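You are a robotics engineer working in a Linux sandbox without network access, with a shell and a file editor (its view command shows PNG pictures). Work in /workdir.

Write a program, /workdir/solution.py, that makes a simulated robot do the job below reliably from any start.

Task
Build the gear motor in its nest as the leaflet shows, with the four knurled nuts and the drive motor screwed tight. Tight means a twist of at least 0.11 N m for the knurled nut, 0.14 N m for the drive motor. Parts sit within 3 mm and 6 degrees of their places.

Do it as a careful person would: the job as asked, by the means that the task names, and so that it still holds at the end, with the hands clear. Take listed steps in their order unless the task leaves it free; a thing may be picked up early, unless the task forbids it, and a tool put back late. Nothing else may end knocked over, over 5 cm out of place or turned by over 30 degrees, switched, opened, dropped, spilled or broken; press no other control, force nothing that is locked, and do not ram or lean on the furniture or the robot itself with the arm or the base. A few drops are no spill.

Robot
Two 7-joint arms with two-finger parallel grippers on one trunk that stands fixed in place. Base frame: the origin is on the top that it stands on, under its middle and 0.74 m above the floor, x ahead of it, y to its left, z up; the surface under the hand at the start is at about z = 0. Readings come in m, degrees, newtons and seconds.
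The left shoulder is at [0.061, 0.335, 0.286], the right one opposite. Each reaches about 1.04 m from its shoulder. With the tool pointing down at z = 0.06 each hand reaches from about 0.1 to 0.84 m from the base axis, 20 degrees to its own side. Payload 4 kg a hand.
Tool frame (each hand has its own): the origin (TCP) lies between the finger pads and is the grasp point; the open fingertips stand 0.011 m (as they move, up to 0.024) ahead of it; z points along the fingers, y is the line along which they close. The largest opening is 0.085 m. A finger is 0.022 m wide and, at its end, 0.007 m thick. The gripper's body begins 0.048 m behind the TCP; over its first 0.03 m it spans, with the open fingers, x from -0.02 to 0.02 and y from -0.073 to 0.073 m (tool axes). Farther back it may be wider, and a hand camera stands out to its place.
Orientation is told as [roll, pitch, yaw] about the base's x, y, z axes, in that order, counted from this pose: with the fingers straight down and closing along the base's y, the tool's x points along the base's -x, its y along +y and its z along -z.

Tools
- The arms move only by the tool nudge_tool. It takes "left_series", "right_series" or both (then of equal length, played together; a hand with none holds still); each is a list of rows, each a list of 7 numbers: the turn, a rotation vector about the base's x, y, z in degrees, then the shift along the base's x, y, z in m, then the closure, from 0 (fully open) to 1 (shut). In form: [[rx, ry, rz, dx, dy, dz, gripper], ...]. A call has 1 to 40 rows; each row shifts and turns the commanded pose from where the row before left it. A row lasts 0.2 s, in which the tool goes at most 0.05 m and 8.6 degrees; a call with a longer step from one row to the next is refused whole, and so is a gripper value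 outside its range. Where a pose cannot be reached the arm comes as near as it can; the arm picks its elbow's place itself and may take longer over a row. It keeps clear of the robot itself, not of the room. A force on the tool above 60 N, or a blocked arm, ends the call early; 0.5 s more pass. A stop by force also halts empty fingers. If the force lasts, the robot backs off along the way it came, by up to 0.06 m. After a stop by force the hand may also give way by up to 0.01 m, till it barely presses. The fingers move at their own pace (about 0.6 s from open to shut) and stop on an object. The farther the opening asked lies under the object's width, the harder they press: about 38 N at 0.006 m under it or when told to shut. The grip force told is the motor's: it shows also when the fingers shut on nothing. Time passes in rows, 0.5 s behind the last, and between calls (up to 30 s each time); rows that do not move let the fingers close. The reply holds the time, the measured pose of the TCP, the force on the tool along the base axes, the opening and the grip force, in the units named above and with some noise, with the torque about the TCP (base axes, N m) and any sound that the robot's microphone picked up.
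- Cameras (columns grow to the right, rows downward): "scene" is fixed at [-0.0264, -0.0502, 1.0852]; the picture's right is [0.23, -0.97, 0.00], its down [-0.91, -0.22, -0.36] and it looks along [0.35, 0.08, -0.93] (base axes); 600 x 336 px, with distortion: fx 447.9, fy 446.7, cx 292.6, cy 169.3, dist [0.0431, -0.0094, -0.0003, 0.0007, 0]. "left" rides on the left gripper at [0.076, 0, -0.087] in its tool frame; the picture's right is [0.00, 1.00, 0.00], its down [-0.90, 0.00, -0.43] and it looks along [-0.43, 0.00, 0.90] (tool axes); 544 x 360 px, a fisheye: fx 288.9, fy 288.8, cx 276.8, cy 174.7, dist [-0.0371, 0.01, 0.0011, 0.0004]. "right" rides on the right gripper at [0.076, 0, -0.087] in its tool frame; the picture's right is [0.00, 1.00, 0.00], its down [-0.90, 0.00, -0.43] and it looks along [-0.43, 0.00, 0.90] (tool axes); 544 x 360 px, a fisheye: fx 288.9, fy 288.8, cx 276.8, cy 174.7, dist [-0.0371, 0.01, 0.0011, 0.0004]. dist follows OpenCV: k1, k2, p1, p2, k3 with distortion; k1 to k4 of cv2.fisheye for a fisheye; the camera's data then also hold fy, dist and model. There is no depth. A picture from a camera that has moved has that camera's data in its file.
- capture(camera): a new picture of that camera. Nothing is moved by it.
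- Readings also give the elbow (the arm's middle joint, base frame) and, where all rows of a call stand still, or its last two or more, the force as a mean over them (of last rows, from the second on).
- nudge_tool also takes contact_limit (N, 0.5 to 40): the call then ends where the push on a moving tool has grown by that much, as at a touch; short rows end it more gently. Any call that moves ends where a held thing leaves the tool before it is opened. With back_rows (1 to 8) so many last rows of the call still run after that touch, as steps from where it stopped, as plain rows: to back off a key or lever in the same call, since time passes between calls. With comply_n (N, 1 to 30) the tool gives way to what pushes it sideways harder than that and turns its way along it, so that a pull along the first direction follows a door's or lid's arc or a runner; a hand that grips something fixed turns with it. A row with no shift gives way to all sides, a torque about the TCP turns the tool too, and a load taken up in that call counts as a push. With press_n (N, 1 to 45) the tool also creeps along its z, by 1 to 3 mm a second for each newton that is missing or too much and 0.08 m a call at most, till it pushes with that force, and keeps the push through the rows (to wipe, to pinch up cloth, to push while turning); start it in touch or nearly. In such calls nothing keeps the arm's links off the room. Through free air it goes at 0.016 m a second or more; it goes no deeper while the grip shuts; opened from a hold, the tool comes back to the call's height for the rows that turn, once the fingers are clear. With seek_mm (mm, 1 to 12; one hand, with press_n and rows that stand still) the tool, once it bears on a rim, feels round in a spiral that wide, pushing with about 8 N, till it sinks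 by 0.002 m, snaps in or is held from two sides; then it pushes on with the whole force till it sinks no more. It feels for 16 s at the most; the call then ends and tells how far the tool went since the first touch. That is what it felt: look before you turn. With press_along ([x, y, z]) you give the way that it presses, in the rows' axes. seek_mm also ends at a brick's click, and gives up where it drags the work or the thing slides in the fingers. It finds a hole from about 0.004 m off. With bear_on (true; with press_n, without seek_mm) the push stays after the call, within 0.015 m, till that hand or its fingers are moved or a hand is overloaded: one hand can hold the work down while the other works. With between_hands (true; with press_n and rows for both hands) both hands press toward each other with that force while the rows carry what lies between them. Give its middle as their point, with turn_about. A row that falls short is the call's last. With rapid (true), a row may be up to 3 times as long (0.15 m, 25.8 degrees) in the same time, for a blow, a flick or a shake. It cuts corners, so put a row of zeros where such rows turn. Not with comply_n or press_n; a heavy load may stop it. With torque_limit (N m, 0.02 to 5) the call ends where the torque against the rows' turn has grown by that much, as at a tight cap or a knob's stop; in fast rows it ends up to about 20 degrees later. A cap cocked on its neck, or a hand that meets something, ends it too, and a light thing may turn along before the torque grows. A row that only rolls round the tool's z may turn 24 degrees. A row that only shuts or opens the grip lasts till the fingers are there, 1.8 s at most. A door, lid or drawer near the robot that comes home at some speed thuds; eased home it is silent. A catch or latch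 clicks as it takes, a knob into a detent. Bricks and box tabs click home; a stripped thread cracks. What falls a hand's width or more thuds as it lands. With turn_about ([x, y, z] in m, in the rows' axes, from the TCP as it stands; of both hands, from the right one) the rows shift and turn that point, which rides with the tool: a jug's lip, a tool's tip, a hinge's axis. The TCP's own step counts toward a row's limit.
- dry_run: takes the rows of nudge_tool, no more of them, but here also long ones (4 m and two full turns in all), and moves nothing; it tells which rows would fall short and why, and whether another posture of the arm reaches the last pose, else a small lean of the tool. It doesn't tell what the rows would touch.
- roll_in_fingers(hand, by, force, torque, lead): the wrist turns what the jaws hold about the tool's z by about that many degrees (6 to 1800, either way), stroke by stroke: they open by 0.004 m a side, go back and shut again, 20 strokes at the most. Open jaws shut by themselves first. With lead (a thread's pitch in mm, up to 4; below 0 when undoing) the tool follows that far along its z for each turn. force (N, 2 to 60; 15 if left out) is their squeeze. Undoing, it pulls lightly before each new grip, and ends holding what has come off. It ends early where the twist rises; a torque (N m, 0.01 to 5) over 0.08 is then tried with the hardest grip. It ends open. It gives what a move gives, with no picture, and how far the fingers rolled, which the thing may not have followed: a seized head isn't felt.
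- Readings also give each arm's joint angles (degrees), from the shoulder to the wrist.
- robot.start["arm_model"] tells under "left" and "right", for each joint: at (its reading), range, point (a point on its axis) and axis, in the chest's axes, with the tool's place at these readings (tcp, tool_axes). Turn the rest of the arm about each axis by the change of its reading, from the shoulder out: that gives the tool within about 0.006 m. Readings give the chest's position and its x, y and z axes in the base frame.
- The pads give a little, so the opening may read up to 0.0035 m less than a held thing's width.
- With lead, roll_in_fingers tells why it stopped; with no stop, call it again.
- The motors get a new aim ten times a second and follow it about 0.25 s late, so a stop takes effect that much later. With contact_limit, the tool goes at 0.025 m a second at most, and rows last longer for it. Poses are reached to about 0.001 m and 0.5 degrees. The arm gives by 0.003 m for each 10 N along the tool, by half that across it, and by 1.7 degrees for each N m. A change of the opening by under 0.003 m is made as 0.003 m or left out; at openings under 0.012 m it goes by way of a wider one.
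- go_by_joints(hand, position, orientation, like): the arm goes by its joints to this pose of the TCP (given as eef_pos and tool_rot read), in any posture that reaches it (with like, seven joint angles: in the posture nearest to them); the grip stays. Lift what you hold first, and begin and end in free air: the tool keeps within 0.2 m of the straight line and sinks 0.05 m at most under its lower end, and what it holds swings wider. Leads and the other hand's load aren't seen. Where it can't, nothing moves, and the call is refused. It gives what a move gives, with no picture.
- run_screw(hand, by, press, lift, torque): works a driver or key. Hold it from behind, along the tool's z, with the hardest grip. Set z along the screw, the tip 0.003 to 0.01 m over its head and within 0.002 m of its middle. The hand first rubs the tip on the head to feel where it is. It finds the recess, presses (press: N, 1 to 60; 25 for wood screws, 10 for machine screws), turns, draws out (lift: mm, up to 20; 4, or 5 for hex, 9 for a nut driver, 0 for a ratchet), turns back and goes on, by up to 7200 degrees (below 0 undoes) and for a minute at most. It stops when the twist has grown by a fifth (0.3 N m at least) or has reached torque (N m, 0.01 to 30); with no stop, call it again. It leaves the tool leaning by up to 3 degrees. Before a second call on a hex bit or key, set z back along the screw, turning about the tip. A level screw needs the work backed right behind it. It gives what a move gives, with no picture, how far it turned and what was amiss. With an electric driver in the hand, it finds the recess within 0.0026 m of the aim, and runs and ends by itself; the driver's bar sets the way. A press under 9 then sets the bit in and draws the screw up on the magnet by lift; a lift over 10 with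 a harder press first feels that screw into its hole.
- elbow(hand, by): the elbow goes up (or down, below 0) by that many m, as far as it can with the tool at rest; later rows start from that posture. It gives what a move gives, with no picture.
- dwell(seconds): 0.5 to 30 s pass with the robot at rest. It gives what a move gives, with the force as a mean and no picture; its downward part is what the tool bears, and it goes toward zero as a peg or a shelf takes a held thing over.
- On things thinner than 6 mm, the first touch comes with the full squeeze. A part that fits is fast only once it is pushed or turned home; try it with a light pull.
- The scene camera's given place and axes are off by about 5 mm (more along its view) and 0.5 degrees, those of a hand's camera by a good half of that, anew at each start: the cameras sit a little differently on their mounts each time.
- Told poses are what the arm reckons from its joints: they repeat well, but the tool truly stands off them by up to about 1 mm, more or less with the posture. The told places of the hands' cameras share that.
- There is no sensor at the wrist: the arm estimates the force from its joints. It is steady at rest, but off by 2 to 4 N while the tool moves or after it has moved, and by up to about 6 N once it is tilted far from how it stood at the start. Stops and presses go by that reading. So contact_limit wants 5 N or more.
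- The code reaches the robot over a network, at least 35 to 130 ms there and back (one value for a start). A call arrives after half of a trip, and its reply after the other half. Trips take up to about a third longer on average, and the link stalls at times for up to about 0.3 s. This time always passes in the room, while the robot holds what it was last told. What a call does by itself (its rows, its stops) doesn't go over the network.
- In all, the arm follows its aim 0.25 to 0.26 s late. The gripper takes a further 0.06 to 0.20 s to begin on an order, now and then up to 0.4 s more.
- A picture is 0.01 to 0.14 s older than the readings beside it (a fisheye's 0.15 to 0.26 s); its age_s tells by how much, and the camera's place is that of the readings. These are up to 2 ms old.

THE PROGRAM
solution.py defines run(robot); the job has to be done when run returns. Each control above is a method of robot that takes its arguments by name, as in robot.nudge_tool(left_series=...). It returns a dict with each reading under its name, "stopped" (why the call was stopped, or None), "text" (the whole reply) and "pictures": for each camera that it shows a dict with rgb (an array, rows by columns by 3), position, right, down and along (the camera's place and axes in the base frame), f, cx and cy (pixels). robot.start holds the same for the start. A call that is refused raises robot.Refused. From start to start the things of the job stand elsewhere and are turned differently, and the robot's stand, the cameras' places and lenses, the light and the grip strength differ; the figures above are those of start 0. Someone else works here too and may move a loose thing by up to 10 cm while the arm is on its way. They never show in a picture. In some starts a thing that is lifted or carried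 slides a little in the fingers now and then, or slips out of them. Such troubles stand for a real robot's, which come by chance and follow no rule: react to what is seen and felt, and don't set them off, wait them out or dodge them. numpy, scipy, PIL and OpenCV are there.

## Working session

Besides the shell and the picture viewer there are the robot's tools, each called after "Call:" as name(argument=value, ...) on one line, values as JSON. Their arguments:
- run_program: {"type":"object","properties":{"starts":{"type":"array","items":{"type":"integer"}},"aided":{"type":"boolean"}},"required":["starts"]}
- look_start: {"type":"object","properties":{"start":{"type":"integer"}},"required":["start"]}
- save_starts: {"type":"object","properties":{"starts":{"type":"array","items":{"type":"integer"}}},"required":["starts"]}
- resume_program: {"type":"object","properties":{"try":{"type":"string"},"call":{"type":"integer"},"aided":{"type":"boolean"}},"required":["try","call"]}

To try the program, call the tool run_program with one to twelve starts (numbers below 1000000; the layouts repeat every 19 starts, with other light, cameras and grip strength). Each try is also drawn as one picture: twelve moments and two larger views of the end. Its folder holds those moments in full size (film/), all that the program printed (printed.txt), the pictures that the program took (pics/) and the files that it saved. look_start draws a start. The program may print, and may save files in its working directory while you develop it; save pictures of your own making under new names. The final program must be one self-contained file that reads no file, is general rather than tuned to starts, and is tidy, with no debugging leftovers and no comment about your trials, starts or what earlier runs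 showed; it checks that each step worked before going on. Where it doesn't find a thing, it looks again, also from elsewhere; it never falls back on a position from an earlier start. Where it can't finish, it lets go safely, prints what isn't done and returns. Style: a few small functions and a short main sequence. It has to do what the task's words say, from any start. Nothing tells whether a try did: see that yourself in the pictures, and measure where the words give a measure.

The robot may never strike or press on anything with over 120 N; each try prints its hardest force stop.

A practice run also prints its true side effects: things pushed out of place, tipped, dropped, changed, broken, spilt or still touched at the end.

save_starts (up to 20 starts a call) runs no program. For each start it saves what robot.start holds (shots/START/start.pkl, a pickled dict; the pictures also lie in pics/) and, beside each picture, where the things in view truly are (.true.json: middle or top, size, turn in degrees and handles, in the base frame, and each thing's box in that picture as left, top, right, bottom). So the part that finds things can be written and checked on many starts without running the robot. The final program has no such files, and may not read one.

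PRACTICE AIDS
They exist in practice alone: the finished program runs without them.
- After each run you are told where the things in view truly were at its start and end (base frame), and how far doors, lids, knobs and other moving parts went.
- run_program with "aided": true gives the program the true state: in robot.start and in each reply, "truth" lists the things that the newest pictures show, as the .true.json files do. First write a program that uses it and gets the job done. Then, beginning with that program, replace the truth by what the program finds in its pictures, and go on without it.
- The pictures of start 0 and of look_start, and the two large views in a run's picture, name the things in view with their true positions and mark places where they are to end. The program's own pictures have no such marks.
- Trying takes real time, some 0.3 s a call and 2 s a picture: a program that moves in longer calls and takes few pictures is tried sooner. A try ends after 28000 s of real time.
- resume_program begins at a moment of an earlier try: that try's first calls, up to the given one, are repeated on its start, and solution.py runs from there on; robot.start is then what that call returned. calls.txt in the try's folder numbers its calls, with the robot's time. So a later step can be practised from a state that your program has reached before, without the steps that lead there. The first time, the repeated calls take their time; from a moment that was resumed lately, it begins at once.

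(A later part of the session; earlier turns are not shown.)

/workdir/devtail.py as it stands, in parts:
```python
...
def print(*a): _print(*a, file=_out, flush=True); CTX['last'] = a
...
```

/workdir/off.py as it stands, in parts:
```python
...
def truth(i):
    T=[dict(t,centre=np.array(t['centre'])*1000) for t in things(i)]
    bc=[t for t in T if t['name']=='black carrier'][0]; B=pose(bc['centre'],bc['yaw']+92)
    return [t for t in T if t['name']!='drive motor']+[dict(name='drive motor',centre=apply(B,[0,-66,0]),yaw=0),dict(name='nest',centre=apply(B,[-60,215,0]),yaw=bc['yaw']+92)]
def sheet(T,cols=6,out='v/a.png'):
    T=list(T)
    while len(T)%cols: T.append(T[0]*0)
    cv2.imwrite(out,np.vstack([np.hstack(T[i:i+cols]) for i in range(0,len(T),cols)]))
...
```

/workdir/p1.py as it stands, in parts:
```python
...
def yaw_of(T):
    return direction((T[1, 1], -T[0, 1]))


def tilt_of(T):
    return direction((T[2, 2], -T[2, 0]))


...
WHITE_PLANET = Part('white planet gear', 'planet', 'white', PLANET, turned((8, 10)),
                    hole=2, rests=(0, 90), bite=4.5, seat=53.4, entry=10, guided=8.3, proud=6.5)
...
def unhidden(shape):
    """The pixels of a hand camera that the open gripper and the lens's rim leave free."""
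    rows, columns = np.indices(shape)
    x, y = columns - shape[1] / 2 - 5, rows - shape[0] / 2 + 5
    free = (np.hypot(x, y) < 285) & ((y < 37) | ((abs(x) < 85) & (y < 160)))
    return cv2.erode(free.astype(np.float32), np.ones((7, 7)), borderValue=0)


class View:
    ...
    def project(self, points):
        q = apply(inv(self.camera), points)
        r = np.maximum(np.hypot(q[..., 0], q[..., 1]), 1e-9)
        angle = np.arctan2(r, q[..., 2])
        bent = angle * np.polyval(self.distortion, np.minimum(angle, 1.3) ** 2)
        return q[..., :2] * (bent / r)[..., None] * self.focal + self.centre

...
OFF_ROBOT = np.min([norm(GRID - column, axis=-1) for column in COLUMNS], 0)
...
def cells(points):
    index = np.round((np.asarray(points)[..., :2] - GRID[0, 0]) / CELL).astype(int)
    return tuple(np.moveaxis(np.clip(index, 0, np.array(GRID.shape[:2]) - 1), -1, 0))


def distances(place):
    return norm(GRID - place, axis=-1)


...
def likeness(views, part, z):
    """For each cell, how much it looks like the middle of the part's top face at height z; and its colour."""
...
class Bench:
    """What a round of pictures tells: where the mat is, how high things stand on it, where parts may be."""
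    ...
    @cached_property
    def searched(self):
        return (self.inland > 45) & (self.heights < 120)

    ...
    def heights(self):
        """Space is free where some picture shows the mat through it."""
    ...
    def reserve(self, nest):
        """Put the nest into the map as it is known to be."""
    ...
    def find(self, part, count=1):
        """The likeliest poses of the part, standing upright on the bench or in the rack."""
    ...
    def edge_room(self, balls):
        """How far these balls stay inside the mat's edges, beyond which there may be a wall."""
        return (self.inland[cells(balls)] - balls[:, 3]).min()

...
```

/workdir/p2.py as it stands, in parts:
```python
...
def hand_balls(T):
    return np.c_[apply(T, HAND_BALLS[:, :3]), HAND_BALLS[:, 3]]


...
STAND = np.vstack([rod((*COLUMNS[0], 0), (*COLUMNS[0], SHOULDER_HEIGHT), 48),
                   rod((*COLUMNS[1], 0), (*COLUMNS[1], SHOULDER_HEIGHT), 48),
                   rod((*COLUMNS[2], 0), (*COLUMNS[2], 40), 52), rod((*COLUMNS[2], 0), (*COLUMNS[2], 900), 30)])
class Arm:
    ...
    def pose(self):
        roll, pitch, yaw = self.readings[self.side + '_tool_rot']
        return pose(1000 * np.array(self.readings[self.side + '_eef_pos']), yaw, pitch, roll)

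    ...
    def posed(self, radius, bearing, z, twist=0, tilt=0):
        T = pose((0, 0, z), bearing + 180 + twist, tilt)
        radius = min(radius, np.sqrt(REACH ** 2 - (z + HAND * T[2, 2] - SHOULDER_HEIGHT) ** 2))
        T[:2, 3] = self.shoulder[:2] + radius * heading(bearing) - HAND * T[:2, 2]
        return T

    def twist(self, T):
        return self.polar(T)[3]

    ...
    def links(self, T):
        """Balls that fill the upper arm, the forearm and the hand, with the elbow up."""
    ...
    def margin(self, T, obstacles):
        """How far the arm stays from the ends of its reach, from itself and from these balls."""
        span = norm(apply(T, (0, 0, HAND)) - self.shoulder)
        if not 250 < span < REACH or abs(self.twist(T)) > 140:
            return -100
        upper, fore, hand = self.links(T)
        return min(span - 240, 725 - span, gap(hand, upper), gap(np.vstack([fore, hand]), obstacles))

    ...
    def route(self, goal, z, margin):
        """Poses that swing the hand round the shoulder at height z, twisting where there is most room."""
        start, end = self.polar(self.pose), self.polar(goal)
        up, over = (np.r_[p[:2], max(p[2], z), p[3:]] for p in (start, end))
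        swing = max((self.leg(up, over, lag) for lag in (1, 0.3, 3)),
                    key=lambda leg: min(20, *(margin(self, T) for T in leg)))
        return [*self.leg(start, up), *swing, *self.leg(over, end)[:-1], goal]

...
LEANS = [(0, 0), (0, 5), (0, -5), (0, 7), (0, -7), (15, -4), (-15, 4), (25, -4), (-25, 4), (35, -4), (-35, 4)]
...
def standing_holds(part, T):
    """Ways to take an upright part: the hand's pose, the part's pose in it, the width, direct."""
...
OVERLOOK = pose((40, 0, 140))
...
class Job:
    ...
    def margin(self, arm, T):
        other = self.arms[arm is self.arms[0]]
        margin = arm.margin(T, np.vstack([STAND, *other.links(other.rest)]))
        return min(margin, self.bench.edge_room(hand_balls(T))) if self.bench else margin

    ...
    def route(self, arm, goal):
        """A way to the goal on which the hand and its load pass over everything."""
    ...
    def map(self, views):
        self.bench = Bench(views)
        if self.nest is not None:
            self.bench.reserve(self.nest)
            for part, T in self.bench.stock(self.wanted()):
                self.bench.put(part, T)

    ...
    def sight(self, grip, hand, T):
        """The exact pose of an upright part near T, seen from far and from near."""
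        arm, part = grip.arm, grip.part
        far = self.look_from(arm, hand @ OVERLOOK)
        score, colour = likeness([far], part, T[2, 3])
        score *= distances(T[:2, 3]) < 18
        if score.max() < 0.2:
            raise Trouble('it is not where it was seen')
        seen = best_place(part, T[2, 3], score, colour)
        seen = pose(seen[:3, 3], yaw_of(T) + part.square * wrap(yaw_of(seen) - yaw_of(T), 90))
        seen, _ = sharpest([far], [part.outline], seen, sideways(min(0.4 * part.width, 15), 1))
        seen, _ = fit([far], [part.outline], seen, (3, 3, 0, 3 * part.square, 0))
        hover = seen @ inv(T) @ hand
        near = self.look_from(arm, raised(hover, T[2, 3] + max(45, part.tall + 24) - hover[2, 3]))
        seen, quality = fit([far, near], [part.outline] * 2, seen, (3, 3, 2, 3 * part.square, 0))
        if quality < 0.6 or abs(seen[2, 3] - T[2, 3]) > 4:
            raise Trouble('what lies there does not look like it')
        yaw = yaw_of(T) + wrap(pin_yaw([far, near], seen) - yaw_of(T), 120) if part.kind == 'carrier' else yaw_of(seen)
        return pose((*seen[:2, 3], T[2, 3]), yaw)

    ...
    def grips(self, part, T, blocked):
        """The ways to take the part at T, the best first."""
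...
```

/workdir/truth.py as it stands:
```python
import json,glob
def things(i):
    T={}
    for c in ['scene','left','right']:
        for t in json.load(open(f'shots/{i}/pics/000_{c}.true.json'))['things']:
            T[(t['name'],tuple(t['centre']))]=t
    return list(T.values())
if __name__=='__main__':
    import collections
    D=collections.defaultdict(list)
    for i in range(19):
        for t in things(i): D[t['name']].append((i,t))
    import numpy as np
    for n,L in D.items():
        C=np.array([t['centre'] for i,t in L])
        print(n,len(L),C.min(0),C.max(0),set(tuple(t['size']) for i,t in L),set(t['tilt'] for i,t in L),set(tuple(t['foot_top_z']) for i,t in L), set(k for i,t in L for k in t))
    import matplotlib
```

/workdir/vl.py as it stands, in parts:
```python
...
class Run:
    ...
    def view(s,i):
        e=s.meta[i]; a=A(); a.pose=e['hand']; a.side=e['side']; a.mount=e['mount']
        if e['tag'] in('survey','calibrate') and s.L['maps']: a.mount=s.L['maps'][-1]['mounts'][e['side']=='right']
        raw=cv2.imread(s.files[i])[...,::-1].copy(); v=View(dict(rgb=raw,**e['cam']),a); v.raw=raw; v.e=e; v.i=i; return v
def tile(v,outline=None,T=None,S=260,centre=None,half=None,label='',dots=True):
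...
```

```bash
cd /workdir && for s in 19 20 21 22 23 24 25 26 27 28 29 30; do echo "== $s"; grep -E "TROUBLE|STOP|SOUND|SHORT|FAILED|BLOCKED|felt|seen False|end real|Traceback|dry run" runs/030_start$s/log.txt | grep -v "it sank" | cut -c1-150; done
```

```text
== 19
  324    STOP ['add', 'insert', 'go', 'call'] stopped in row 6 (right hand): the held thing left the tool; the commanded pose is now the measured one
  324    TROUBLE ['insert', 'go'] the right hand did not get where it was sent
  462    TROUBLE ['search', 'sight'] what lies there does not look like it
  472    TROUBLE ['search', 'sight'] what lies there does not look like it
  656    felt 6.4
  779    STOP ['add', 'insert', 'go', 'call'] stopped in row 4 (right hand): the held thing left the tool; the commanded pose is now the measured one
  779    TROUBLE ['insert', 'go'] the right hand did not get where it was sent
  799    seen False body [-0.62  0.91  0.  ] y0.0 spin -0.9
  828    seen False body [-0.62  0.91  0.  ] y0.0 spin -0.9
 1216    seen False body [-0.62  0.91  0.  ] y0.0 spin 3.3
 1419    STOP ['add', 'insert', 'go', 'call'] stopped in row 9 (left hand): the held thing left the tool; the commanded pose is now the measured one
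 1419    SOUND heard: thud
 1419    TROUBLE ['insert', 'go'] the left hand did not get where it was sent
 2809 end real 6471 MB 274
== 20
  374    felt 11.1
  422    felt 7.7
  746    TROUBLE ['pick', 'sight'] what lies there does not look like it
  972    seen False body [ 0.26 -0.07  0.  ] y-0.0 spin 4.1
 2259    felt 2.9
 2399 end real 6105 MB 259
== 21
  358    felt 3.1
  503    STOP ['add', 'insert', 'go', 'call'] stopped in row 4 (left hand): the held thing left the tool; the commanded pose is now the measured one
  503    TROUBLE ['insert', 'go'] the left hand did not get where it was sent
  680    felt 6.7
  842    STOP ['add', 'insert', 'go', 'call'] stopped in row 6 (left hand): the held thing left the tool; the commanded pose is now the measured one
  842    TROUBLE ['insert', 'go'] the left hand did not get where it was sent
  859    seen False body [-0.28  0.9   0.  ] y0.6 spin 3.1
  884    seen False body [-0.28  0.9   0.  ] y0.6 spin 3.1
 1086    TROUBLE ['pick', 'sight'] what lies there does not look like it
 1198    TROUBLE ['search', 'sight'] what lies there does not look like it
 1206    TROUBLE ['search', 'sight'] it is not where it was seen
 1453    seen False body [-0.28  0.9   0.  ] y0.6 spin -3.4
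 2884 end real 6609 MB 264
== 22
  343    TROUBLE ['pick', 'sight'] what lies there does not look like it
  504    felt 5.7
  977    seen False body [0.73 0.02 0.  ] y0.1 spin 4.1
 2351    felt 2.4
 2479 end real 6277 MB 259
== 23
  409    felt 8.0
  562    SHORT ['set_down', 'go_to_rest', 'go', 'call'] ['left hand out of reach, approached as far as the arm can: row 8 (row 8: joint 6 at its end (
  562    TROUBLE ['set_down', 'go_to_rest', 'go'] the left hand did not get where it was sent
  899    seen False body [ 0.98 -0.36  0.  ] y-0.1 spin -2.9
 2427 end real 6184 MB 273
== 24
  292    TROUBLE ['pick', 'sight'] what lies there does not look like it
  455    felt 3.4
  759    TROUBLE ['pick', 'sight'] it is not where it was seen
 1042    seen False body [0.87 0.48 0.  ] y0.1 spin -1.4
 2630 end real 6666 MB 269
== 25
  248    SHORT ['set_down', 'go_to_rest', 'go', 'call'] ['left hand out of reach, approached as far as the arm can: row 4 (row 4: joint 6 at its end (
  248    TROUBLE ['set_down', 'go_to_rest', 'go'] the left hand did not get where it was sent
  358    STOP ['add', 'set_down', 'go', 'call'] stopped in row 31 (left hand): the held thing left the tool; the commanded pose is now the measured on
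  358    TROUBLE ['set_down', 'go'] the left hand did not get where it was sent
  360    SHORT ['add', 'go_to_rest', 'go', 'call'] ['left hand out of reach, approached as far as the arm can: row 9 (row 9: joint 6 at its end (1 is 
  360    TROUBLE ['go_to_rest', 'go'] the left hand did not get where it was sent
  476    TROUBLE ['search', 'sight'] what lies there does not look like it
  495    TROUBLE ['search', 'sight'] what lies there does not look like it
  546    STOP ['add', 'set_down', 'go', 'call'] stopped in row 4 (left hand): the held thing left the tool; the commanded pose is now the measured one
  546    TROUBLE ['set_down', 'go'] the left hand did not get where it was sent
  653    TROUBLE ['search', 'sight'] what lies there does not look like it
  662    TROUBLE ['search', 'sight'] what lies there does not look like it
  800    felt 6.9
 1238    seen False body [0.39 0.18 0.  ] y0.2 spin -0.7
 1349    TROUBLE ['pick', 'sight'] what lies there does not look like it
 2851 end real 6554 MB 271
== 26
  368    felt 7.4
  779    seen False body [-0.3   0.63  0.  ] y0.3 spin 7.7
  927    TROUBLE ['pick', 'sight'] what lies there does not look like it
 1032    TROUBLE ['search', 'sight'] what lies there does not look like it
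 1039    TROUBLE ['search', 'sight'] what lies there does not look like it
 1039    TROUBLE ['search', 'examine'] no hand reaches it
 1039    TROUBLE ['search', 'examine'] no hand reaches it
 1039    TROUBLE ['search'] it was not found
 1144    TROUBLE ['search', 'sight'] what lies there does not look like it
 1150    TROUBLE ['search', 'sight'] what lies there does not look like it
 1150    TROUBLE ['search', 'examine'] no hand reaches it
 1150    TROUBLE ['search', 'examine'] no hand reaches it
 1150    TROUBLE ['search'] it was not found
 1253    TROUBLE ['search', 'sight'] what lies there does not look like it
 1260    TROUBLE ['search', 'sight'] what lies there does not look like it
 1260    TROUBLE ['search', 'examine'] no hand reaches it
 1260    TROUBLE ['search', 'examine'] no hand reaches it
 1260    TROUBLE ['search'] it was not found
 1365    TROUBLE ['search', 'sight'] what lies there does not look like it
 1372    TROUBLE ['search', 'sight'] what lies there does not look like it
 1372    TROUBLE ['search', 'examine'] no hand reaches it
 1372    TROUBLE ['search', 'examine'] no hand reaches it
 1372    TROUBLE ['search'] it was not found
 1379 end real 1319 MB 273
== 27
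  386    felt 3.2
  650    TROUBLE ['pick', 'sight'] it is not where it was seen
  890    seen False body [ 0.64 -0.59  0.  ] y0.2 spin -0.5
 2312    felt 3.0
 2438 end real 6191 MB 269
== 28
  279    TROUBLE ['pick', 'sight'] what lies there does not look like it
  437    felt 4.2
  575    STOP ['add', 'insert', 'go', 'call'] stopped in row 16 (right hand): the held thing left the tool; the commanded pose is now the measured one
  575    SOUND heard: thud
  575    TROUBLE ['insert', 'go'] the right hand did not get where it was sent
  594    seen False body [ 0.75 -0.73  0.  ] y-0.6 spin -0.0
  621    seen False body [ 0.75 -0.73  0.  ] y-0.6 spin -0.0
 1023    seen False body [ 0.75 -0.73  0.  ] y-0.6 spin -0.3
 2362 end real 6129 MB 269
== 29
  366    felt 10.9
  418    felt 6.6
  868    seen False body [ 1.05 -0.57  0.  ] y-0.4 spin 0.6
 1080    STOP ['add', 'insert', 'go', 'call'] stopped in row 7 (left hand): the held thing left the tool; the commanded pose is now the measured one
 1080    SOUND heard: thud
 1080    TROUBLE ['insert', 'go'] the left hand did not get where it was sent
 1303    STOP ['add', 'insert', 'go', 'call'] stopped in row 5 (left hand): the held thing left the tool; the commanded pose is now the measured one
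 1303    TROUBLE ['insert', 'go'] the left hand did not get where it was sent
 2740 end real 6876 MB 273
== 30
  351    felt 5.6
  533    STOP ['add', 'insert', 'go', 'call'] stopped in row 7 (left hand): the held thing left the tool; the commanded pose is now the measured one
  533    SOUND heard: thud
  533    TROUBLE ['insert', 'go'] the left hand did not get where it was sent
  552    seen False body [0.68 0.05 0.  ] y0.0 spin -1.5
  579    seen False body [0.68 0.05 0.  ] y0.0 spin -1.5
  708    STOP ['add', 'insert', 'go', 'call'] stopped in row 21 (left hand): the held thing left the tool; the commanded pose is now the measured one
  708    SOUND heard: thud
  708    TROUBLE ['insert', 'go'] the left hand did not get where it was sent
  725    seen False body [0.68 0.05 0.  ] y0.0 spin -1.5
  750    seen False body [0.68 0.05 0.  ] y0.0 spin -1.5
 1247    STOP ['add', 'insert', 'go', 'call'] stopped in row 7 (left hand): the held thing left the tool; the commanded pose is now the measured one
 1247    TROUBLE ['insert', 'go'] the left hand did not get where it was sent
 2579    TROUBLE ['pick', 'sight'] what lies there does not look like it
 2679    TROUBLE ['search', 'sight'] what lies there does not look like it
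 2751    TROUBLE ['pick', 'sight'] what lies there does not look like it
 2849    TROUBLE ['search', 'sight'] what lies there does not look like it
 3380 end real 8313 MB 277
```

```bash
cd /workdir && awk '$1>=900 && $1<=1150' runs/030_start26/log.txt | cut -c1-170; grep -A4 strays runs/030_start26/log.txt | head -8; for s in 20 27; do echo == $s; awk '/== drive motor/{f=1} f' runs/030_start$s/log.txt | cut -c1-200; done
```

```text
  906    lower insert left -0.40 [-1.  -0.1  0. ] [0.  0.4]
  919    fit seen_home v100 q0.78 d [-0.09 -0.56  0.61] y0.0 z86.3
  919    seen True body [-0.3   0.63  0.  ] y0.3 spin 5.4
  919 == white planet gear real 865
  919   plan [  58. -224.   10.] y-0.0 right tw-11 t-35 RESTAGE room 8.0 m44 
  924    fit sight v101 q1.00 d [ 0.37 -0.03  0.  ] y-0.0 z10.0
  927    fit sight v102 q0.50 d [0.29 0.49 0.62] y-0.0 z10.6
  927    TROUBLE ['pick', 'sight'] what lies there does not look like it
 1016 survey 18
 1016   plan [382. 152.  18.] y-0.0 right tw4 t-0 direct room 6.0 m142 
 1029    fit sight v121 q0.44 d [-0.96 -0.15  0.  ] y-0.0 z18.0
 1032    fit sight v122 q0.25 d [-0.01 -0.25  1.49] y-0.0 z19.5
 1032    TROUBLE ['search', 'sight'] what lies there does not look like it
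 1032   plan [382.  46.  18.] y-0.0 right tw56 t-0 direct room 6.0 m198 
 1036    fit sight v123 q0.38 d [ 0.16 -0.36  0.  ] y-0.0 z18.0
 1039    fit sight v124 q0.28 d [-0.2  -0.05 -0.27] y-0.0 z17.7
 1039    TROUBLE ['search', 'sight'] what lies there does not look like it
 1039    strays [[ -14.92 -228.  ]
 1039    TROUBLE ['search', 'examine'] no hand reaches it
 1039    TROUBLE ['search', 'examine'] no hand reaches it
 1039    TROUBLE ['search'] it was not found
 1128 survey 18
 1128   plan [382. 154.  18.] y-0.0 right tw19 t-0 direct room 8.0 m140 
 1141    fit sight v143 q0.42 d [-0.52  0.01  0.  ] y-0.0 z18.0
 1144    fit sight v144 q0.22 d [ 0.59 -0.3   1.37] y-0.0 z19.4
 1144    TROUBLE ['search', 'sight'] what lies there does not look like it
 1144   plan [300. 154.  18.] y-0.0 right tw41 t-0 direct room 8.0 m131 
 1147    fit sight v145 q0.40 d [-0.1 -0.   0. ] y-0.0 z18.0
 1150    fit sight v146 q0.25 d [-0.06 -0.03  0.61] y-0.0 z18.6
 1150    TROUBLE ['search', 'sight'] what lies there does not look like it
 1150    strays [[ -14.92 -228.92]
 1150    TROUBLE ['search', 'examine'] no hand reaches it
 1150    TROUBLE ['search', 'examine'] no hand reaches it
 1150    TROUBLE ['search'] it was not found
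 1039    strays [[ -14.92 -228.  ]
 [ -13.06  356.2 ]]
 1039    TROUBLE ['search', 'examine'] no hand reaches it
 1039    TROUBLE ['search', 'examine'] no hand reaches it
 1039    TROUBLE ['search'] it was not found
--
 1150    strays [[ -14.92 -228.92]
 [ -13.12  356.88]]
== 20
 2212 == drive motor real 5467
 2212   plan [400. -80.  83.] y-0.0 right tw45 t12 direct room 8.0 m145 
 2219    fit sight v150 q0.90 d [-0.24  0.1   0.  ] y-0.0 z83.0
 2221    fit sight v151 q0.84 d [ 0.09 -0.13  0.73] y-0.0 z83.7
 2231   picked w27.6 f 29.3 [-4.02  0.   -3.55] y-0.0 t-12.0
 2238    held v152 q0.50 [-0.3  -0.    1.62]
 2247    lower insert left -0.60 [ 1.7 -0.9 -1.6] [-0.3  0. ]
 2259    felt 2.9
 2261    touch 2.92
 2279   picked w27.6 f 29.9 [-0.14  0.   -3.92] y-0.0
 2328    roll 720.0 None [  0.37  -0.17 109.04] y89.9 w41.6 real 5848
 2368    roll 352.0 the twist at the wrist rose to the torque asked for [  0.47  -0.27 108.54] y145.4 w41.6 real 6063
 2394    touch -0.28
in place: drive motor
 2399 end real 6105 MB 259
== 27
 2263 == drive motor real 5548
 2263   plan [730.  50.  83.] y-0.0 left tw8 t12 direct room -30.26412879917014 m59 
 2268    fit sight v158 q0.79 d [-0.07  0.05  0.  ] y-0.0 z83.0
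 2271    fit sight v159 q0.92 d [-0.05  0.35 -0.29] y-0.0 z82.7
 2285   picked w27.6 f 32.5 [-4.01 -0.   -4.07] y-0.0 t-12.0
 2294    held v160 q0.50 [-0.35  0.04  2.02]
 2299    lower insert left -0.50 [ 0.8 -2.2 -1.4] [-0.5  0. ]
 2312    felt 3.0
 2313    touch 3.03
 2325   picked w27.6 f 32.8 [ 0.28  0.   -3.82] y-0.0
 2373    roll 720.0 None [  0.26  -0.78 109.34] y-90.2 w41.6 real 5937
 2412    roll 356.0 the twist at the wrist rose to the torque asked for [  0.96  -1.08 109.14] y-33.5 w41.6 real 6154
 2434    touch 0.03
in place: drive motor
 2438 end real 6191 MB 269
```

```bash
cd /workdir && cat off.py vl.py | head -90; for s in 19 20 21 22 23 24 25 27 28 29 30; do echo -n "$s: "; awk '/== knurled nut|== drive motor/{f=1} f&&/ roll /{last=$0} f&&/ touch /{printf "%s%s ", (last ~ /torque/ ? "T" : "-"), $3}' runs/030_start$s/log.txt; echo; done; grep " roll " runs/030_start19/log.txt | sed -n 1,6p | cut -c1-260
```

```text
import pickle,glob,sys,time,importlib
from p1 import *
from truth import things
np.set_printoptions(suppress=True,precision=2,linewidth=200)
class A: pass
CAM=dict(f=288.9,fy=288.8,cx=276.8,cy=174.7,dist=[-0.0371,0.01,0.0011,0.0004])
def mm(T): T=T.copy(); T[:3,3]*=1000; return T
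def survey(i):
    out=[]
    for e in pickle.load(open(glob.glob(f'runs/02[01]_start{i}')[0]+'/log.pkl','rb')):
        a=A(); a.pose=mm(e['hand']); a.mount=mm(e['mount']); out.append(View(dict(rgb=e['raw'],**CAM),a))
    assert abs(out[0].arm.mount-CAMERA_MOUNT).max()<1e-6
    return out
def truth(i):
    T=[dict(t,centre=np.array(t['centre'])*1000) for t in things(i)]
    bc=[t for t in T if t['name']=='black carrier'][0]; B=pose(bc['centre'],bc['yaw']+92)
    return [t for t in T if t['name']!='drive motor']+[dict(name='drive motor',centre=apply(B,[0,-66,0]),yaw=0),dict(name='nest',centre=apply(B,[-60,215,0]),yaw=bc['yaw']+92)]
def sheet(T,cols=6,out='v/a.png'):
    T=list(T)
    while len(T)%cols: T.append(T[0]*0)
    cv2.imwrite(out,np.vstack([np.hstack(T[i:i+cols]) for i in range(0,len(T),cols)]))
PARTS=[NEST]+list(dict.fromkeys(p for p,_ in LEAFLET))
from off import *
class Run:
    def __init__(s,name):
        s.dir=glob.glob(f'runs/{name}')[0]; s.L=pickle.load(open(s.dir+'/log.pkl','rb'))
        s.files=[f for f in sorted(glob.glob(s.dir+'/pics/*.png'),key=lambda f:int(f.split('/')[-1].split('_')[0])) if not f.split('/')[-1].startswith('000_')]
        s.fits=s.L['fits']; s.meta=s.L['views']
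        if len(s.files)!=len(s.meta): print('count mismatch',len(s.files),len(s.meta))
    def view(s,i):
        e=s.meta[i]; a=A(); a.pose=e['hand']; a.side=e['side']; a.mount=e['mount']
        if e['tag'] in('survey','calibrate') and s.L['maps']: a.mount=s.L['maps'][-1]['mounts'][e['side']=='right']
        raw=cv2.imread(s.files[i])[...,::-1].copy(); v=View(dict(rgb=raw,**e['cam']),a); v.raw=raw; v.e=e; v.i=i; return v
def tile(v,outline=None,T=None,S=260,centre=None,half=None,label='',dots=True):
    uv=[]; m=np.array([274,185]); s=100
    if outline is not None:
        uv=v.project(moved(outline,T)[:,:3]); m=uv.mean(0); s=max(np.ptp(uv,axis=0))*0.5+16
    if centre is not None: m=v.project(np.array(centre))
    if half: s=half
    k=S/2/s; M=np.array([[k,0,S/2-k*m[0]],[0,k,S/2-k*m[1]]])
    im=cv2.warpAffine(v.raw[:,:,::-1],M,(S,S),flags=cv2.INTER_CUBIC); im=(255*(im/255.)**0.75).astype(np.uint8)
    if dots:
        for u in uv: cv2.circle(im,tuple(int(round(c*8)) for c in M@[*u,1]),6,(255,0,255),-1,cv2.LINE_AA,3)
    cv2.putText(im,label,(2,12),0,0.42,(0,255,255),1)
    return im
def fit_tiles(r,f,S=260,last=False): return [tile(r.view(i),f['outline'],f['T'],S,label=f"{r.dir[10:]} v{i} {f['tag']} q{f['q']:.2f}") for i in (f['views'][-1:] if last else f['views'])]
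19: T-0.16 T-0.16 T0.14 T-0.28 T-0.06 
20: T-0.18 T-0.18 T-0.48 T-0.18 T2.92 T-0.28 
21: T-0.17 T-0.27 T-0.47 T-0.27 T-0.17 
22: T-0.37 T-0.47 T-0.48 T-0.57 T2.43 T-0.37 
23: T-0.28 T-0.26 T-0.38 T0.04 T-0.16 
24: T0.04 T-0.06 T0.04 T0.04 T-0.06 
25: T-0.28 T-0.28 T-0.28 T-0.08 T-0.18 
27: T-0.17 T-0.29 T-0.49 T-0.17 T3.03 T0.03 
28: T-0.26 T-0.16 T-0.46 T-0.16 T-0.06 
29: T-0.36 T-0.56 T-0.46 T-0.36 T-0.46 
30: --5.17 T-0.29 T-0.17 T-0.17 T-0.29 T-0.09 
 1767    roll 720.0 None [21.11 22.22 94.66] y89.8 w23.6 real 1978
 1824    roll 720.0 None [21.81 23.03 92.36] y89.4 t-0.6 w23.6 real 2471
 1889    roll 691.0 the twist at the wrist rose to the torque asked for [21.91 22.43 91.16] y118.4 t-0.7 w22.3 real 2871
 1999    roll 720.0 None [-22.53 -21.84  94.76] y89.7 w22.3 real 3174
 2056    roll 720.0 None [-22.43 -22.54  93.76] y89.5 w22.3 real 3435
 2129    roll 681.0 the twist at the wrist rose to the torque asked for [-22.13 -22.54  91.46] y128.5 w22.9 real 3777
```

```bash
cd /workdir && cat t_plan.py | head -40; cat > t_26.py <<'E'
from vl import *
exec(open('p2.py').read())
r=Run('030_start26'); m=r.L['maps'][-1]
views=[r.view(i) for i in m['views']]
b=Bench(views); b.reserve(m['nests'][0])
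P=np.array([-26,-231,10.])
print('inland',b.inland[cells(P)],'heights',b.heights[cells(P)],'searched',b.searched[cells(P)])
sc,col=likeness(views,WHITE_PLANET,10); near=distances(P[:2])<15
print('likeness',sc[near].max(),'colour',col[near].max(), [ (T[:3,3], sc[cells(T[:3,3])]) for T in b.find(WHITE_PLANET,4)])
T=[]
for v in views:
    uv=v.project(P); 
    if 0<uv[0]<544 and 0<uv[1]<360: T.append(tile(v,centre=P,half=60,label=f'v{v.i} {v.arm.side} {uv.round()} {unhidden((360,544))[int(uv[1]),int(uv[0])]}'))
im=np.dstack([np.clip(b.heights,0,255),b.mat*120,np.clip(sc*255,0,255)]).astype(np.uint8)[::-1,::-1]
cv2.imwrite('v/b.png',im); sheet(T,4)
E
python t_26.py
```

```text
from off import *
exec(open('p2.py').read())
class R: start={}
for i in eval(sys.argv[1]):
    V=survey(i); J=Job(R); J.map(V); N=J.rough_nest(); J.nest=N; J.map(V); B=J.bench
    for a in J.arms: a.nest=N
    tr=truth(i); out=[]; t0=time.time(); tn=[t for t in tr if t['name']=='nest'][0]
    for part,place in LEAFLET:
        T=next(iter(B.find(part)),None)
        if T is None: out.append(part.name+' NONE'); continue
        near=min(tr,key=lambda t:norm(T[:2,3]-t['centre'][:2]))
        if near['name']!=part.name and norm(T[:2,3]-near['centre'][:2])<15: out.append(f'{part.name} WRONG {near["name"]}')
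        G=list(islice(((g,h) for g,h in J.grips(part,T,[]) if not g.direct or J.seating(g,place) is not None),1))
        if not G: out.append(f'{part.name} {T[:2,3]} NO GRIP'); B.take(part,T); continue
        g,h=G[0]; r=B.room(part,T)(apply(h,hand_points(g.width+8))); m=min(J.margin(g.arm,x) for x in (h,h@OVERLOOK)); J.busy=g.arm
        if r<6 or m<25 or not g.direct: out.append(f'{part.name[:12]}{T[:2,3].astype(int)} {g.arm.side[0]} tw{g.arm.twist(h):.0f} t{tilt_of(h):.0f}{"" if g.direct else "*"} r{r:.0f} m{m:.0f}')
        B.take(part,T)
    print(i,'yaw %.0f (%.0f)'%(yaw_of(N),wrap(tn['yaw'])),'%.0fs'%(time.time()-t0),' | '.join(out),flush=True)
inland 36.0 heights 19.0 searched False
likeness 0.71790063 colour 0.99973774 [(array([382., 154.,  18.]), np.float32(0.5762368)), (array([300., 154.,  18.]), np.float32(0.5741927)), (array([298.,  46.,  18.]), np.float32(0.56811345)), (array([ -16., -228.,   10.]), np.float32(0.54516804))]
```

View /workdir/v/b.png

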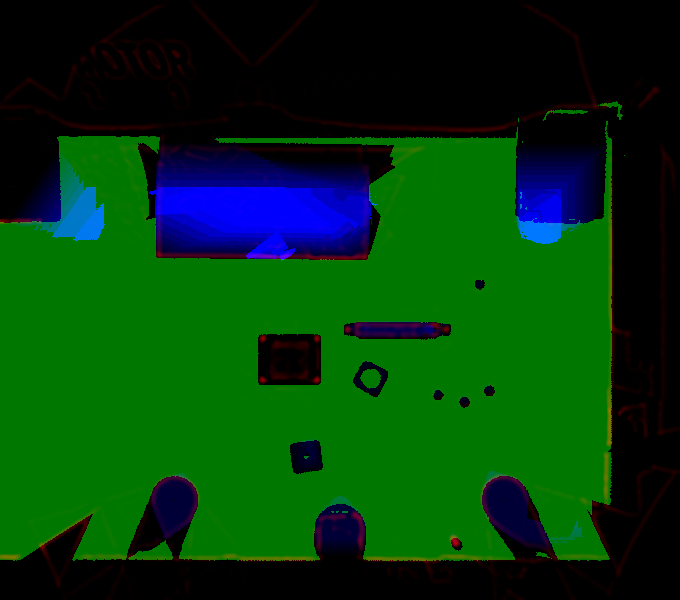

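View /workdir/runs/030_start26/film.png

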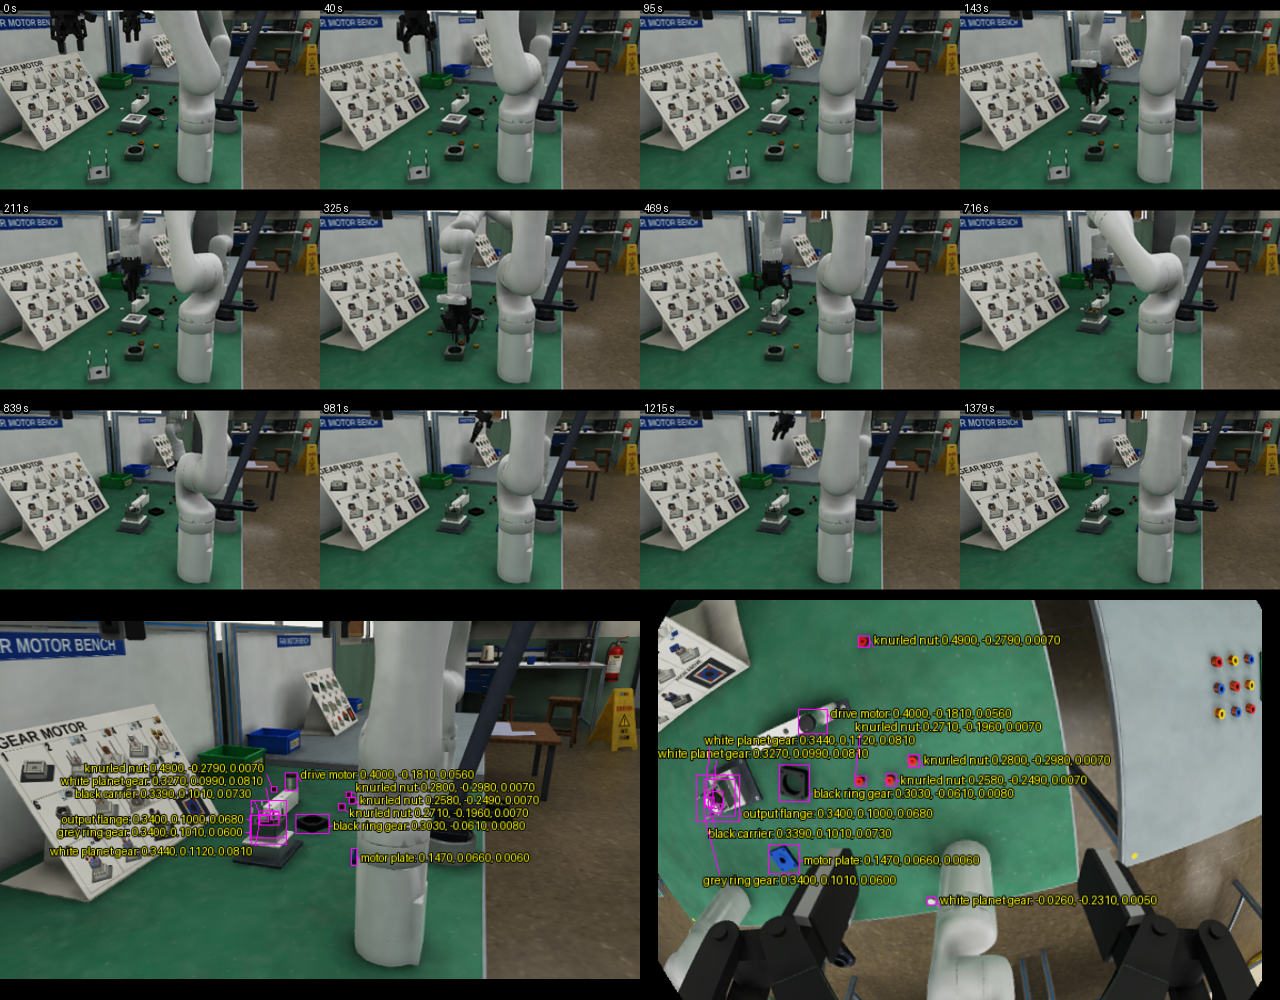

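```bash
cd /workdir && cat > t_reach.py <<'E'
from vl import *
exec(open('p2.py').read())
class R: start={}
r=Run(sys.argv[1]); m=r.L['maps'][int(sys.argv[2])]; part=eval(sys.argv[3])
views=[r.view(i) for i in m['views']]
J=Job(R); J.nest=r.L['maps'][-1]['nests'][0]; J.steps=[]; J.map(views); B=J.bench
for a in J.arms:
    a.nest=J.nest
    rests=[a.posed(300,b*a.inward,420) for b in (-25,-15,-5)]
    a.rest=next((T for T in rests if B.edge_room(hand_balls(T))>25),a.rest)
B.room=lambda part,T:(lambda p:10)
def ok(x,y):
    T=pose((x,y,part.length))
    if OFF_ROBOT[cells(T[:3,3])]<50+part.radius or B.inland[cells(T[:3,3])]<part.radius: return ' '
    best='.'
    for g,h in J.grips(part,T,[])[:16]:
        a=g.arm; a.readings={a.side+'_eef_pos':a.rest[:3,3]/1000,a.side+'_tool_rot':[0,0,yaw_of(a.rest)],a.side+'_width':0.085}
        if min(J.margin(a,G) for G in J.route(a,h@OVERLOOK))>-5: return a.side[0].upper() if g.direct else a.side[0]
        best='x'
    return best
ys=range(520,-521,-26)
for x in eval(sys.argv[4]): print('%4d'%x,''.join(ok(x,y) for y in ys),B.inland[cells(np.array([x,-150]))],flush=True)
E
time (for x in -40 -26 0 25 50 75 100 125; do python t_reach.py 030_start26 -1 WHITE_PLANET "[$x]" > v/reach_$x.txt 2>&1 & done; wait); for x in 125 100 75 50 25 0 -26 -40; do cat v/reach_$x.txt; done; nproc
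```

```text
 125 lllllll.lllrRRRRRRLLLRRLLLLLLlrrr.rrrrlll 186.0
 100 llllll   .lrrrrlrLLLlRRRlrllllr.   .rrxll 162.0
  75 lllll.    llrrrrrLrrlllRlllllrr    ....l. 138.0
  50 lllll.    lrrrrrrrr   llllllllr    ...... 112.0
  25 lllll.    lllrrrrr     lllllrrr    ...... 86.0
   0 lllll.....rrrrrrrr     llllllll.......... 62.0
 -26 ll..........rrrrr..   ..lllll............ 36.0
 -40 ...........rrrrrr..   ..llllll........... 22.0
2
real	0m42.016s
user	1m21.394s
sys	0m0.866s
```

```bash
cd /workdir && python - <<'E'
from off import *
# where do parts start, over all layouts: nearest to the rear edge / columns
rows=[]
for i in range(19):
    for t in truth(i):
        c=t['centre']
        if t['name'] in('nest','drive motor','black carrier') or 'leaflet' in t['name']: continue
        if c[0]<110 or c[0]>700: rows.append((i,t['name'][:12],c[:2].astype(int).tolist()))
for r in rows: print(r)
E
for s in 19 20 21 22 23 24 25 26 27 28 29 30; do awk -v s=$s '/ == /{step=$0} /plan/{p=$0} /TROUBLE \[.pick., .sight.\]/{print s, p; f=1} f&&/picked/{print "   ->", p; f=0}' runs/030_start$s/log.txt | cut -c1-100; done
```

```text
(1, 'brass planet', [106, 428])
(1, 'motor plate', [28, -150])
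(3, 'knurled nut', [68, -86])
(4, 'brass planet', [68, 250])
(5, 'grey ring ge', [87, 154])
(6, 'brass planet', [12, 75])
(7, 'white planet', [56, -224])
(8, 'output carri', [768, -18])
(8, 'white planet', [751, -82])
(8, 'white planet', [885, -124])
(8, 'knurled nut', [867, -217])
(10, 'brass planet', [84, 213])
(11, 'knurled nut', [103, -207])
(12, 'black ring g', [84, 118])
(16, 'white planet', [100, -55])
(17, 'output carri', [73, -141])
20   739   plan [394. 316.  23.] y-63.8 left tw29 t-0 direct room 10.0 m98 
   ->   845   plan [431.72 398.09  23.  ] y-67.0 left tw13 t-0 direct room 10.0 m141 
21  1079   plan [390. 352.  10.] y-0.0 left tw41 t-0 direct room 10.0 m95 
   ->  1227   plan [392.34 348.28   8.  ] y-61.5 t90.0 left tw-43 t-35 RESTAGE room 10.0 m204 
22   332   plan [518. 222.  18.] y-0.0 left tw-49 t35 RESTAGE room 4.0 m86 
   ->   447   plan [488.13 180.03  18.  ] y-0.0 left tw-131 t-0 direct room 10.0 m209 
24   283   plan [326. 112.  18.] y-0.0 right tw46 t-0 direct room 10.0 m152 
   ->   394   plan [384.38 192.46  18.  ] y-0.0 right tw2 t-0 direct room 10.0 m107 
24   750   plan [ 88. 156.  23.] y-46.2 right tw55 t15 RESTAGE room -2.697710307541172 m48 
   ->   874   plan [ 87.54 153.66  23.  ] y-46.2 right tw55 t15 RESTAGE room 6.0 m48 
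25  1337   plan [ 234. -340.   10.] y-0.0 left tw0 t-0 direct room 10.0 m31 
   ->  1464   plan [ 165.22 -303.8    10.  ] y-0.0 left tw74 t-15 RESTAGE room 10.0 m41 
26   919   plan [  58. -224.   10.] y-0.0 right tw-11 t-35 RESTAGE room 8.0 m44 
27   646   plan [ 394. -138.   23.] y-80.4 left tw-26 t-0 direct room 10.0 m115 
   ->   753   plan [ 316.84 -137.8    23.  ] y-77.2 right tw-24 t-0 direct room 10.0 m85 
28   267   plan [268. 416.  18.] y-0.0 left tw-16 t-15 RESTAGE room 4.0 m67 
   ->   384   plan [308.61 498.88  18.  ] y-0.0 left tw-4 t-0 direct room 10.0 m67 
30  2570   plan [336. 248.  14.] y-0.0 left tw17 t-0 direct room 8.0 m53 
   ->  2703   plan [342.66 244.72   7.5 ] y-33.3 t90.0 left tw-10 t-35 RESTAGE room 10.0 m213 
30  2739   plan [200.  40.  14.] y-120.0 left tw4 t-0 direct room 10.0 m86 
   ->  2875   plan [194.8   44.53   7.5 ] y149.4 t90.0 left tw33 t-0 RESTAGE room 10.0 m86 
```

```bash
cd /workdir && cat > t_why.py <<'E'
import sys; sys.argv=['','030_start26','-1','WHITE_PLANET','[]']
exec(open('t_reach.py').read())
T=pose((-26,-231,10)); out=[]
LEANS+=[(45,-4),(55,-7)]
for hand,held,w,d in standing_holds(part,T):
    for a in J.arms:
        o=J.arms[a is J.arms[0]]
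        ms=[a.margin(G,np.vstack([STAND,*o.links(o.rest)])) for G in (hand,hand@OVERLOOK)]; es=[B.edge_room(hand_balls(G)) for G in (hand,hand@OVERLOOK)]
        if min(ms)>0: out.append((a.side,round(yaw_of(hand)),round(tilt_of(hand)),np.round(ms),np.round(es),round(a.twist(hand))))
for o in out: print(o)
E
python t_why.py; awk '$1>=838 && $1<=1240' runs/030_start21/log.txt | cut -c1-140; awk '$1>=2440 && $1<=2900' runs/030_start30/log.txt | grep -v roll | cut -c1-140
```

```text
('left', 0, -35, array([31., 42.]), array([-47., -47.]), -64)
('right', 0, -35, array([ 51., 106.]), array([-47., -47.]), 20)
('left', 15, -35, array([27., 16.]), array([-47., -47.]), -51)
('right', 15, -35, array([32., 91.]), array([-47., -47.]), 26)
('left', 30, 25, array([ 6., 56.]), array([-16.,  66.]), -64)
('left', 30, 35, array([ 9., 78.]), array([  4., 102.]), -69)
('left', 30, 45, array([12., 89.]), array([ 26., 136.]), -74)
('left', 30, 55, array([14., 87.]), array([ 29., 149.]), -79)
('left', 45, 35, array([21., 43.]), array([ 6., 84.]), -51)
('left', 45, 45, array([31., 40.]), array([ 15., 105.]), -56)
('left', 45, 55, array([35., 40.]), array([ 19., 117.]), -60)
('left', 120, 35, array([ 6., 38.]), array([-47., -47.]), 54)
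('left', 120, 45, array([35., 33.]), array([-47., -47.]), 59)
('left', 120, 55, array([62., 34.]), array([-47., -47.]), 64)
('left', 135, 35, array([22., 77.]), array([-47., -47.]), 72)
('left', 135, 45, array([54., 82.]), array([-47., -47.]), 77)
('left', 135, 55, array([79., 80.]), array([-47., -47.]), 81)
('left', 150, 35, array([30., 92.]), array([-47., -47.]), 88)
('left', 150, 45, array([ 63., 131.]), array([-47., -47.]), 93)
('left', 150, 55, array([ 78., 129.]), array([-47., -47.]), 97)
('left', 165, 35, array([32., 87.]), array([-47., -47.]), 103)
('left', 165, 45, array([64., 87.]), array([-47., -47.]), 107)
('left', 165, 55, array([76., 64.]), array([-47., -47.]), 110)
('left', 180, 35, array([31., 38.]), array([-47., -47.]), 116)
('left', 180, 45, array([60.,  8.]), array([-47., -47.]), 120)
('left', -150, -25, array([ 6., 11.]), array([13., 33.]), 116)
('left', -150, -35, array([ 9., 31.]), array([25., 65.]), 111)
('left', -135, -35, array([21., 50.]), array([ 7., 41.]), 129)
('right', -120, -35, array([ 8., 17.]), array([-11.,  13.]), -28)
('right', -75, -25, array([22., 26.]), array([-47., -47.]), -13)
('right', -75, -35, array([13.,  6.]), array([-47., -47.]), -11)
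('right', -60, -25, array([28., 64.]), array([-47., -47.]), -5)
('left', -60, -35, array([ 6., 36.]), array([-47., -47.]), -126)
('right', -60, -35, array([61., 60.]), array([-47., -47.]), -5)
('right', -45, -25, array([29., 92.]), array([-47., -47.]), 2)
('left', -45, -35, array([22., 53.]), array([-47., -47.]), -108)
('right', -45, -35, array([74., 88.]), array([-47., -47.]), 2)
('right', -30, -25, array([26., 90.]), array([-47., -47.]), 9)
('left', -30, -35, array([30., 56.]), array([-47., -47.]), -92)
('right', -30, -35, array([ 73., 108.]), array([-47., -47.]), 8)
('right', -15, -25, array([18., 85.]), array([-47., -47.]), 17)
('left', -15, -35, array([32., 50.]), array([-47., -47.]), -77)
('right', -15, -35, array([ 65., 114.]), array([-47., -47.]), 14)
  840   picked w14.9 f 21.8 [  0.05   0.   -19.75] y-0.0
  842    STOP ['add', 'insert', 'go', 'call'] stopped in row 6 (left hand): the held thing left the tool; the commanded pose is now the meas
  842    TROUBLE ['insert', 'go'] the left hand did not get where it was sent
  859    fit seen_home v85 q0.24 d [-0.16  0.5   0.36] y-0.0 z70.1
  859    seen False body [-0.28  0.9   0.  ] y0.6 spin 3.1
  873    touch -0.67
  884    fit seen_home v87 q0.26 d [0.19 0.27 0.68] y-0.0 z70.4
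  884    seen False body [-0.28  0.9   0.  ] y0.6 spin 3.1
  966 survey 17
  966   plan [164. 162.  10.] y-0.0 right tw27 t-0 direct room 4.0 m47 
  977    fit sight v105 q1.00 d [-0.01  0.2   0.  ] y-0.0 z10.0
  980    fit sight v106 q0.98 d [-0.1   0.03  0.78] y-0.0 z10.8
  980   plan [164.88 162.23  10.  ] y-0.0 right tw87 t-0 direct room 4.0 m53 
  984    fit sight v107 q1.00 d [ 0.05 -0.01  0.  ] y-0.0 z10.0
  987    fit sight v108 q0.99 d [-0.05 -0.22  0.22] y-0.0 z10.2
  997   picked w15.1 f 21.9 [ -0.08   0.   -19.64] y0.0
 1006    held v109 q0.91 [-0.   -0.03 -0.68]
 1015    lower insert left -0.30 [-1.8 -0.9 -2.3] [ 0.  -0.4]
 1028    fit seen_home v111 q0.93 d [0.28 0.14 0.75] y0.0 z70.6
 1028    seen True body [-0.28  0.9   0.  ] y0.6 spin 1.4
 1028 == brass planet gear real 932
 1028   plan [230. 102.  10.] y-0.0 right tw36 t-0 direct room 6.0 m102 
 1032    fit sight v112 q1.00 d [-0.15 -0.36  0.  ] y-0.0 z10.0
 1035    fit sight v113 q1.00 d [-0.17 -0.05  0.23] y-0.0 z10.2
 1051   picked w15.6 f 20.8 [ -0.02   0.   -18.94] y-0.0
 1055    held v114 q0.88 [-0.01 -0.05  0.23]
 1060    lower insert left 0.40 [-3.  -2.1  0.6] [-0.3 -0.3]
 1074    fit seen_home v116 q0.90 d [0.33 0.03 0.72] y0.0 z70.6
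 1074    seen True body [-0.28  0.9   0.  ] y0.6 spin 1.1
 1074 == brass planet gear real 969
 1079   plan [390. 352.  10.] y-0.0 left tw41 t-0 direct room 10.0 m95 
 1083    fit sight v117 q0.46 d [-0.08 -0.11  0.  ] y-0.0 z10.0
 1086    fit sight v118 q0.40 d [ 0.73 -1.    1.34] y-0.0 z11.3
 1086    TROUBLE ['pick', 'sight'] what lies there does not look like it
 1174 survey 18
 1191   plan [390. 352.  10.] y-0.0 left tw41 t-0 direct room 10.0 m95 
 1195    fit sight v137 q0.60 d [0.   0.79 0.  ] y-0.0 z10.0
 1198    fit sight v138 q0.42 d [ 0.19 -0.17  1.15] y-0.0 z11.1
 1198    TROUBLE ['search', 'sight'] what lies there does not look like it
 1201   plan [ 616. -468.   10.] y-0.0 right tw96 t-15 RESTAGE room -42.034834356902934 m55 
 1206    TROUBLE ['search', 'sight'] it is not where it was seen
 1206    strays [[389.82 352.27]]
 1227    make_out v142 q0.80 [389.82 352.27] [392.34 348.28   8.  ] y-61.5 t90.0 cpu 0
 1227   plan [392.34 348.28   8.  ] y-61.5 t90.0 left tw-43 t-35 RESTAGE room 10.0 m204 
 2570    touch -0.17
 2570 == knurled nut real 6453
 2570   plan [336. 248.  14.] y-0.0 left tw17 t-0 direct room 8.0 m53 
 2576    fit sight v220 q0.54 d [ 0.43 -0.76  0.  ] y-0.0 z14.0
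 2579    fit sight v221 q0.41 d [ 0.21 -0.11  0.44] y-0.0 z14.4
 2579    TROUBLE ['pick', 'sight'] what lies there does not look like it
 2666 survey 18
 2666   plan [336. 248.  14.] y-0.0 right tw86 t-0 direct room 6.0 m82 
 2676    fit sight v240 q0.75 d [-0.23  0.15  0.  ] y-0.0 z14.0
 2679    fit sight v241 q0.51 d [ 0.2   0.08 -3.61] y-0.0 z10.4
 2679    TROUBLE ['search', 'sight'] what lies there does not look like it
 2679    strays [[334.81 248.64]]
 2703    make_out v244 q0.42 [334.81 248.64] [342.66 244.72   7.5 ] y-33.3 t90.0 cpu 0
 2703   plan [342.66 244.72   7.5 ] y-33.3 t90.0 left tw-10 t-35 RESTAGE room 10.0 m213 
 2718   picked w13.9 f 27.3 [ -8.88   0.   -18.38] y180.0 t55.0
 2728    lower set_down left 11.44 [-1.1 -2.   3.6] [0.  0.1]
 2739   set down [200.  40.  14.] y-120.0
 2739   plan [200.  40.  14.] y-120.0 left tw4 t-0 direct room 10.0 m86 
 2748    fit sight v245 q0.54 d [-1.15  1.03  0.  ] y-0.0 z14.0
 2751    fit sight v246 q0.35 d [ 0.48 -0.59 -0.4 ] y-0.0 z13.6
 2751    TROUBLE ['pick', 'sight'] what lies there does not look like it
 2837 survey 18
 2837   plan [200.  42.  14.] y-0.0 right tw21 t-0 direct room 4.0 m86 
 2846    fit sight v265 q0.71 d [-0.35  0.11  0.  ] y-0.0 z14.0
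 2849    fit sight v266 q0.50 d [ 0.03 -0.14 -1.73] y-0.0 z12.3
 2849    TROUBLE ['search', 'sight'] what lies there does not look like it
 2849    strays [[200.16  41.21]]
 2875    make_out v269 q0.61 [200.16  41.21] [194.8   44.53   7.5 ] y149.4 t90.0 cpu 0
 2875   plan [194.8   44.53   7.5 ] y149.4 t90.0 left tw33 t-0 RESTAGE room 10.0 m86 
 2889   picked w15.1 f 32.9 [  7.2    0.   -19.85] y0.0 t90.0
 2899    lower set_down left 6.35 [-0.4 -1.6  0.3] [-0.1 -0.3]
```

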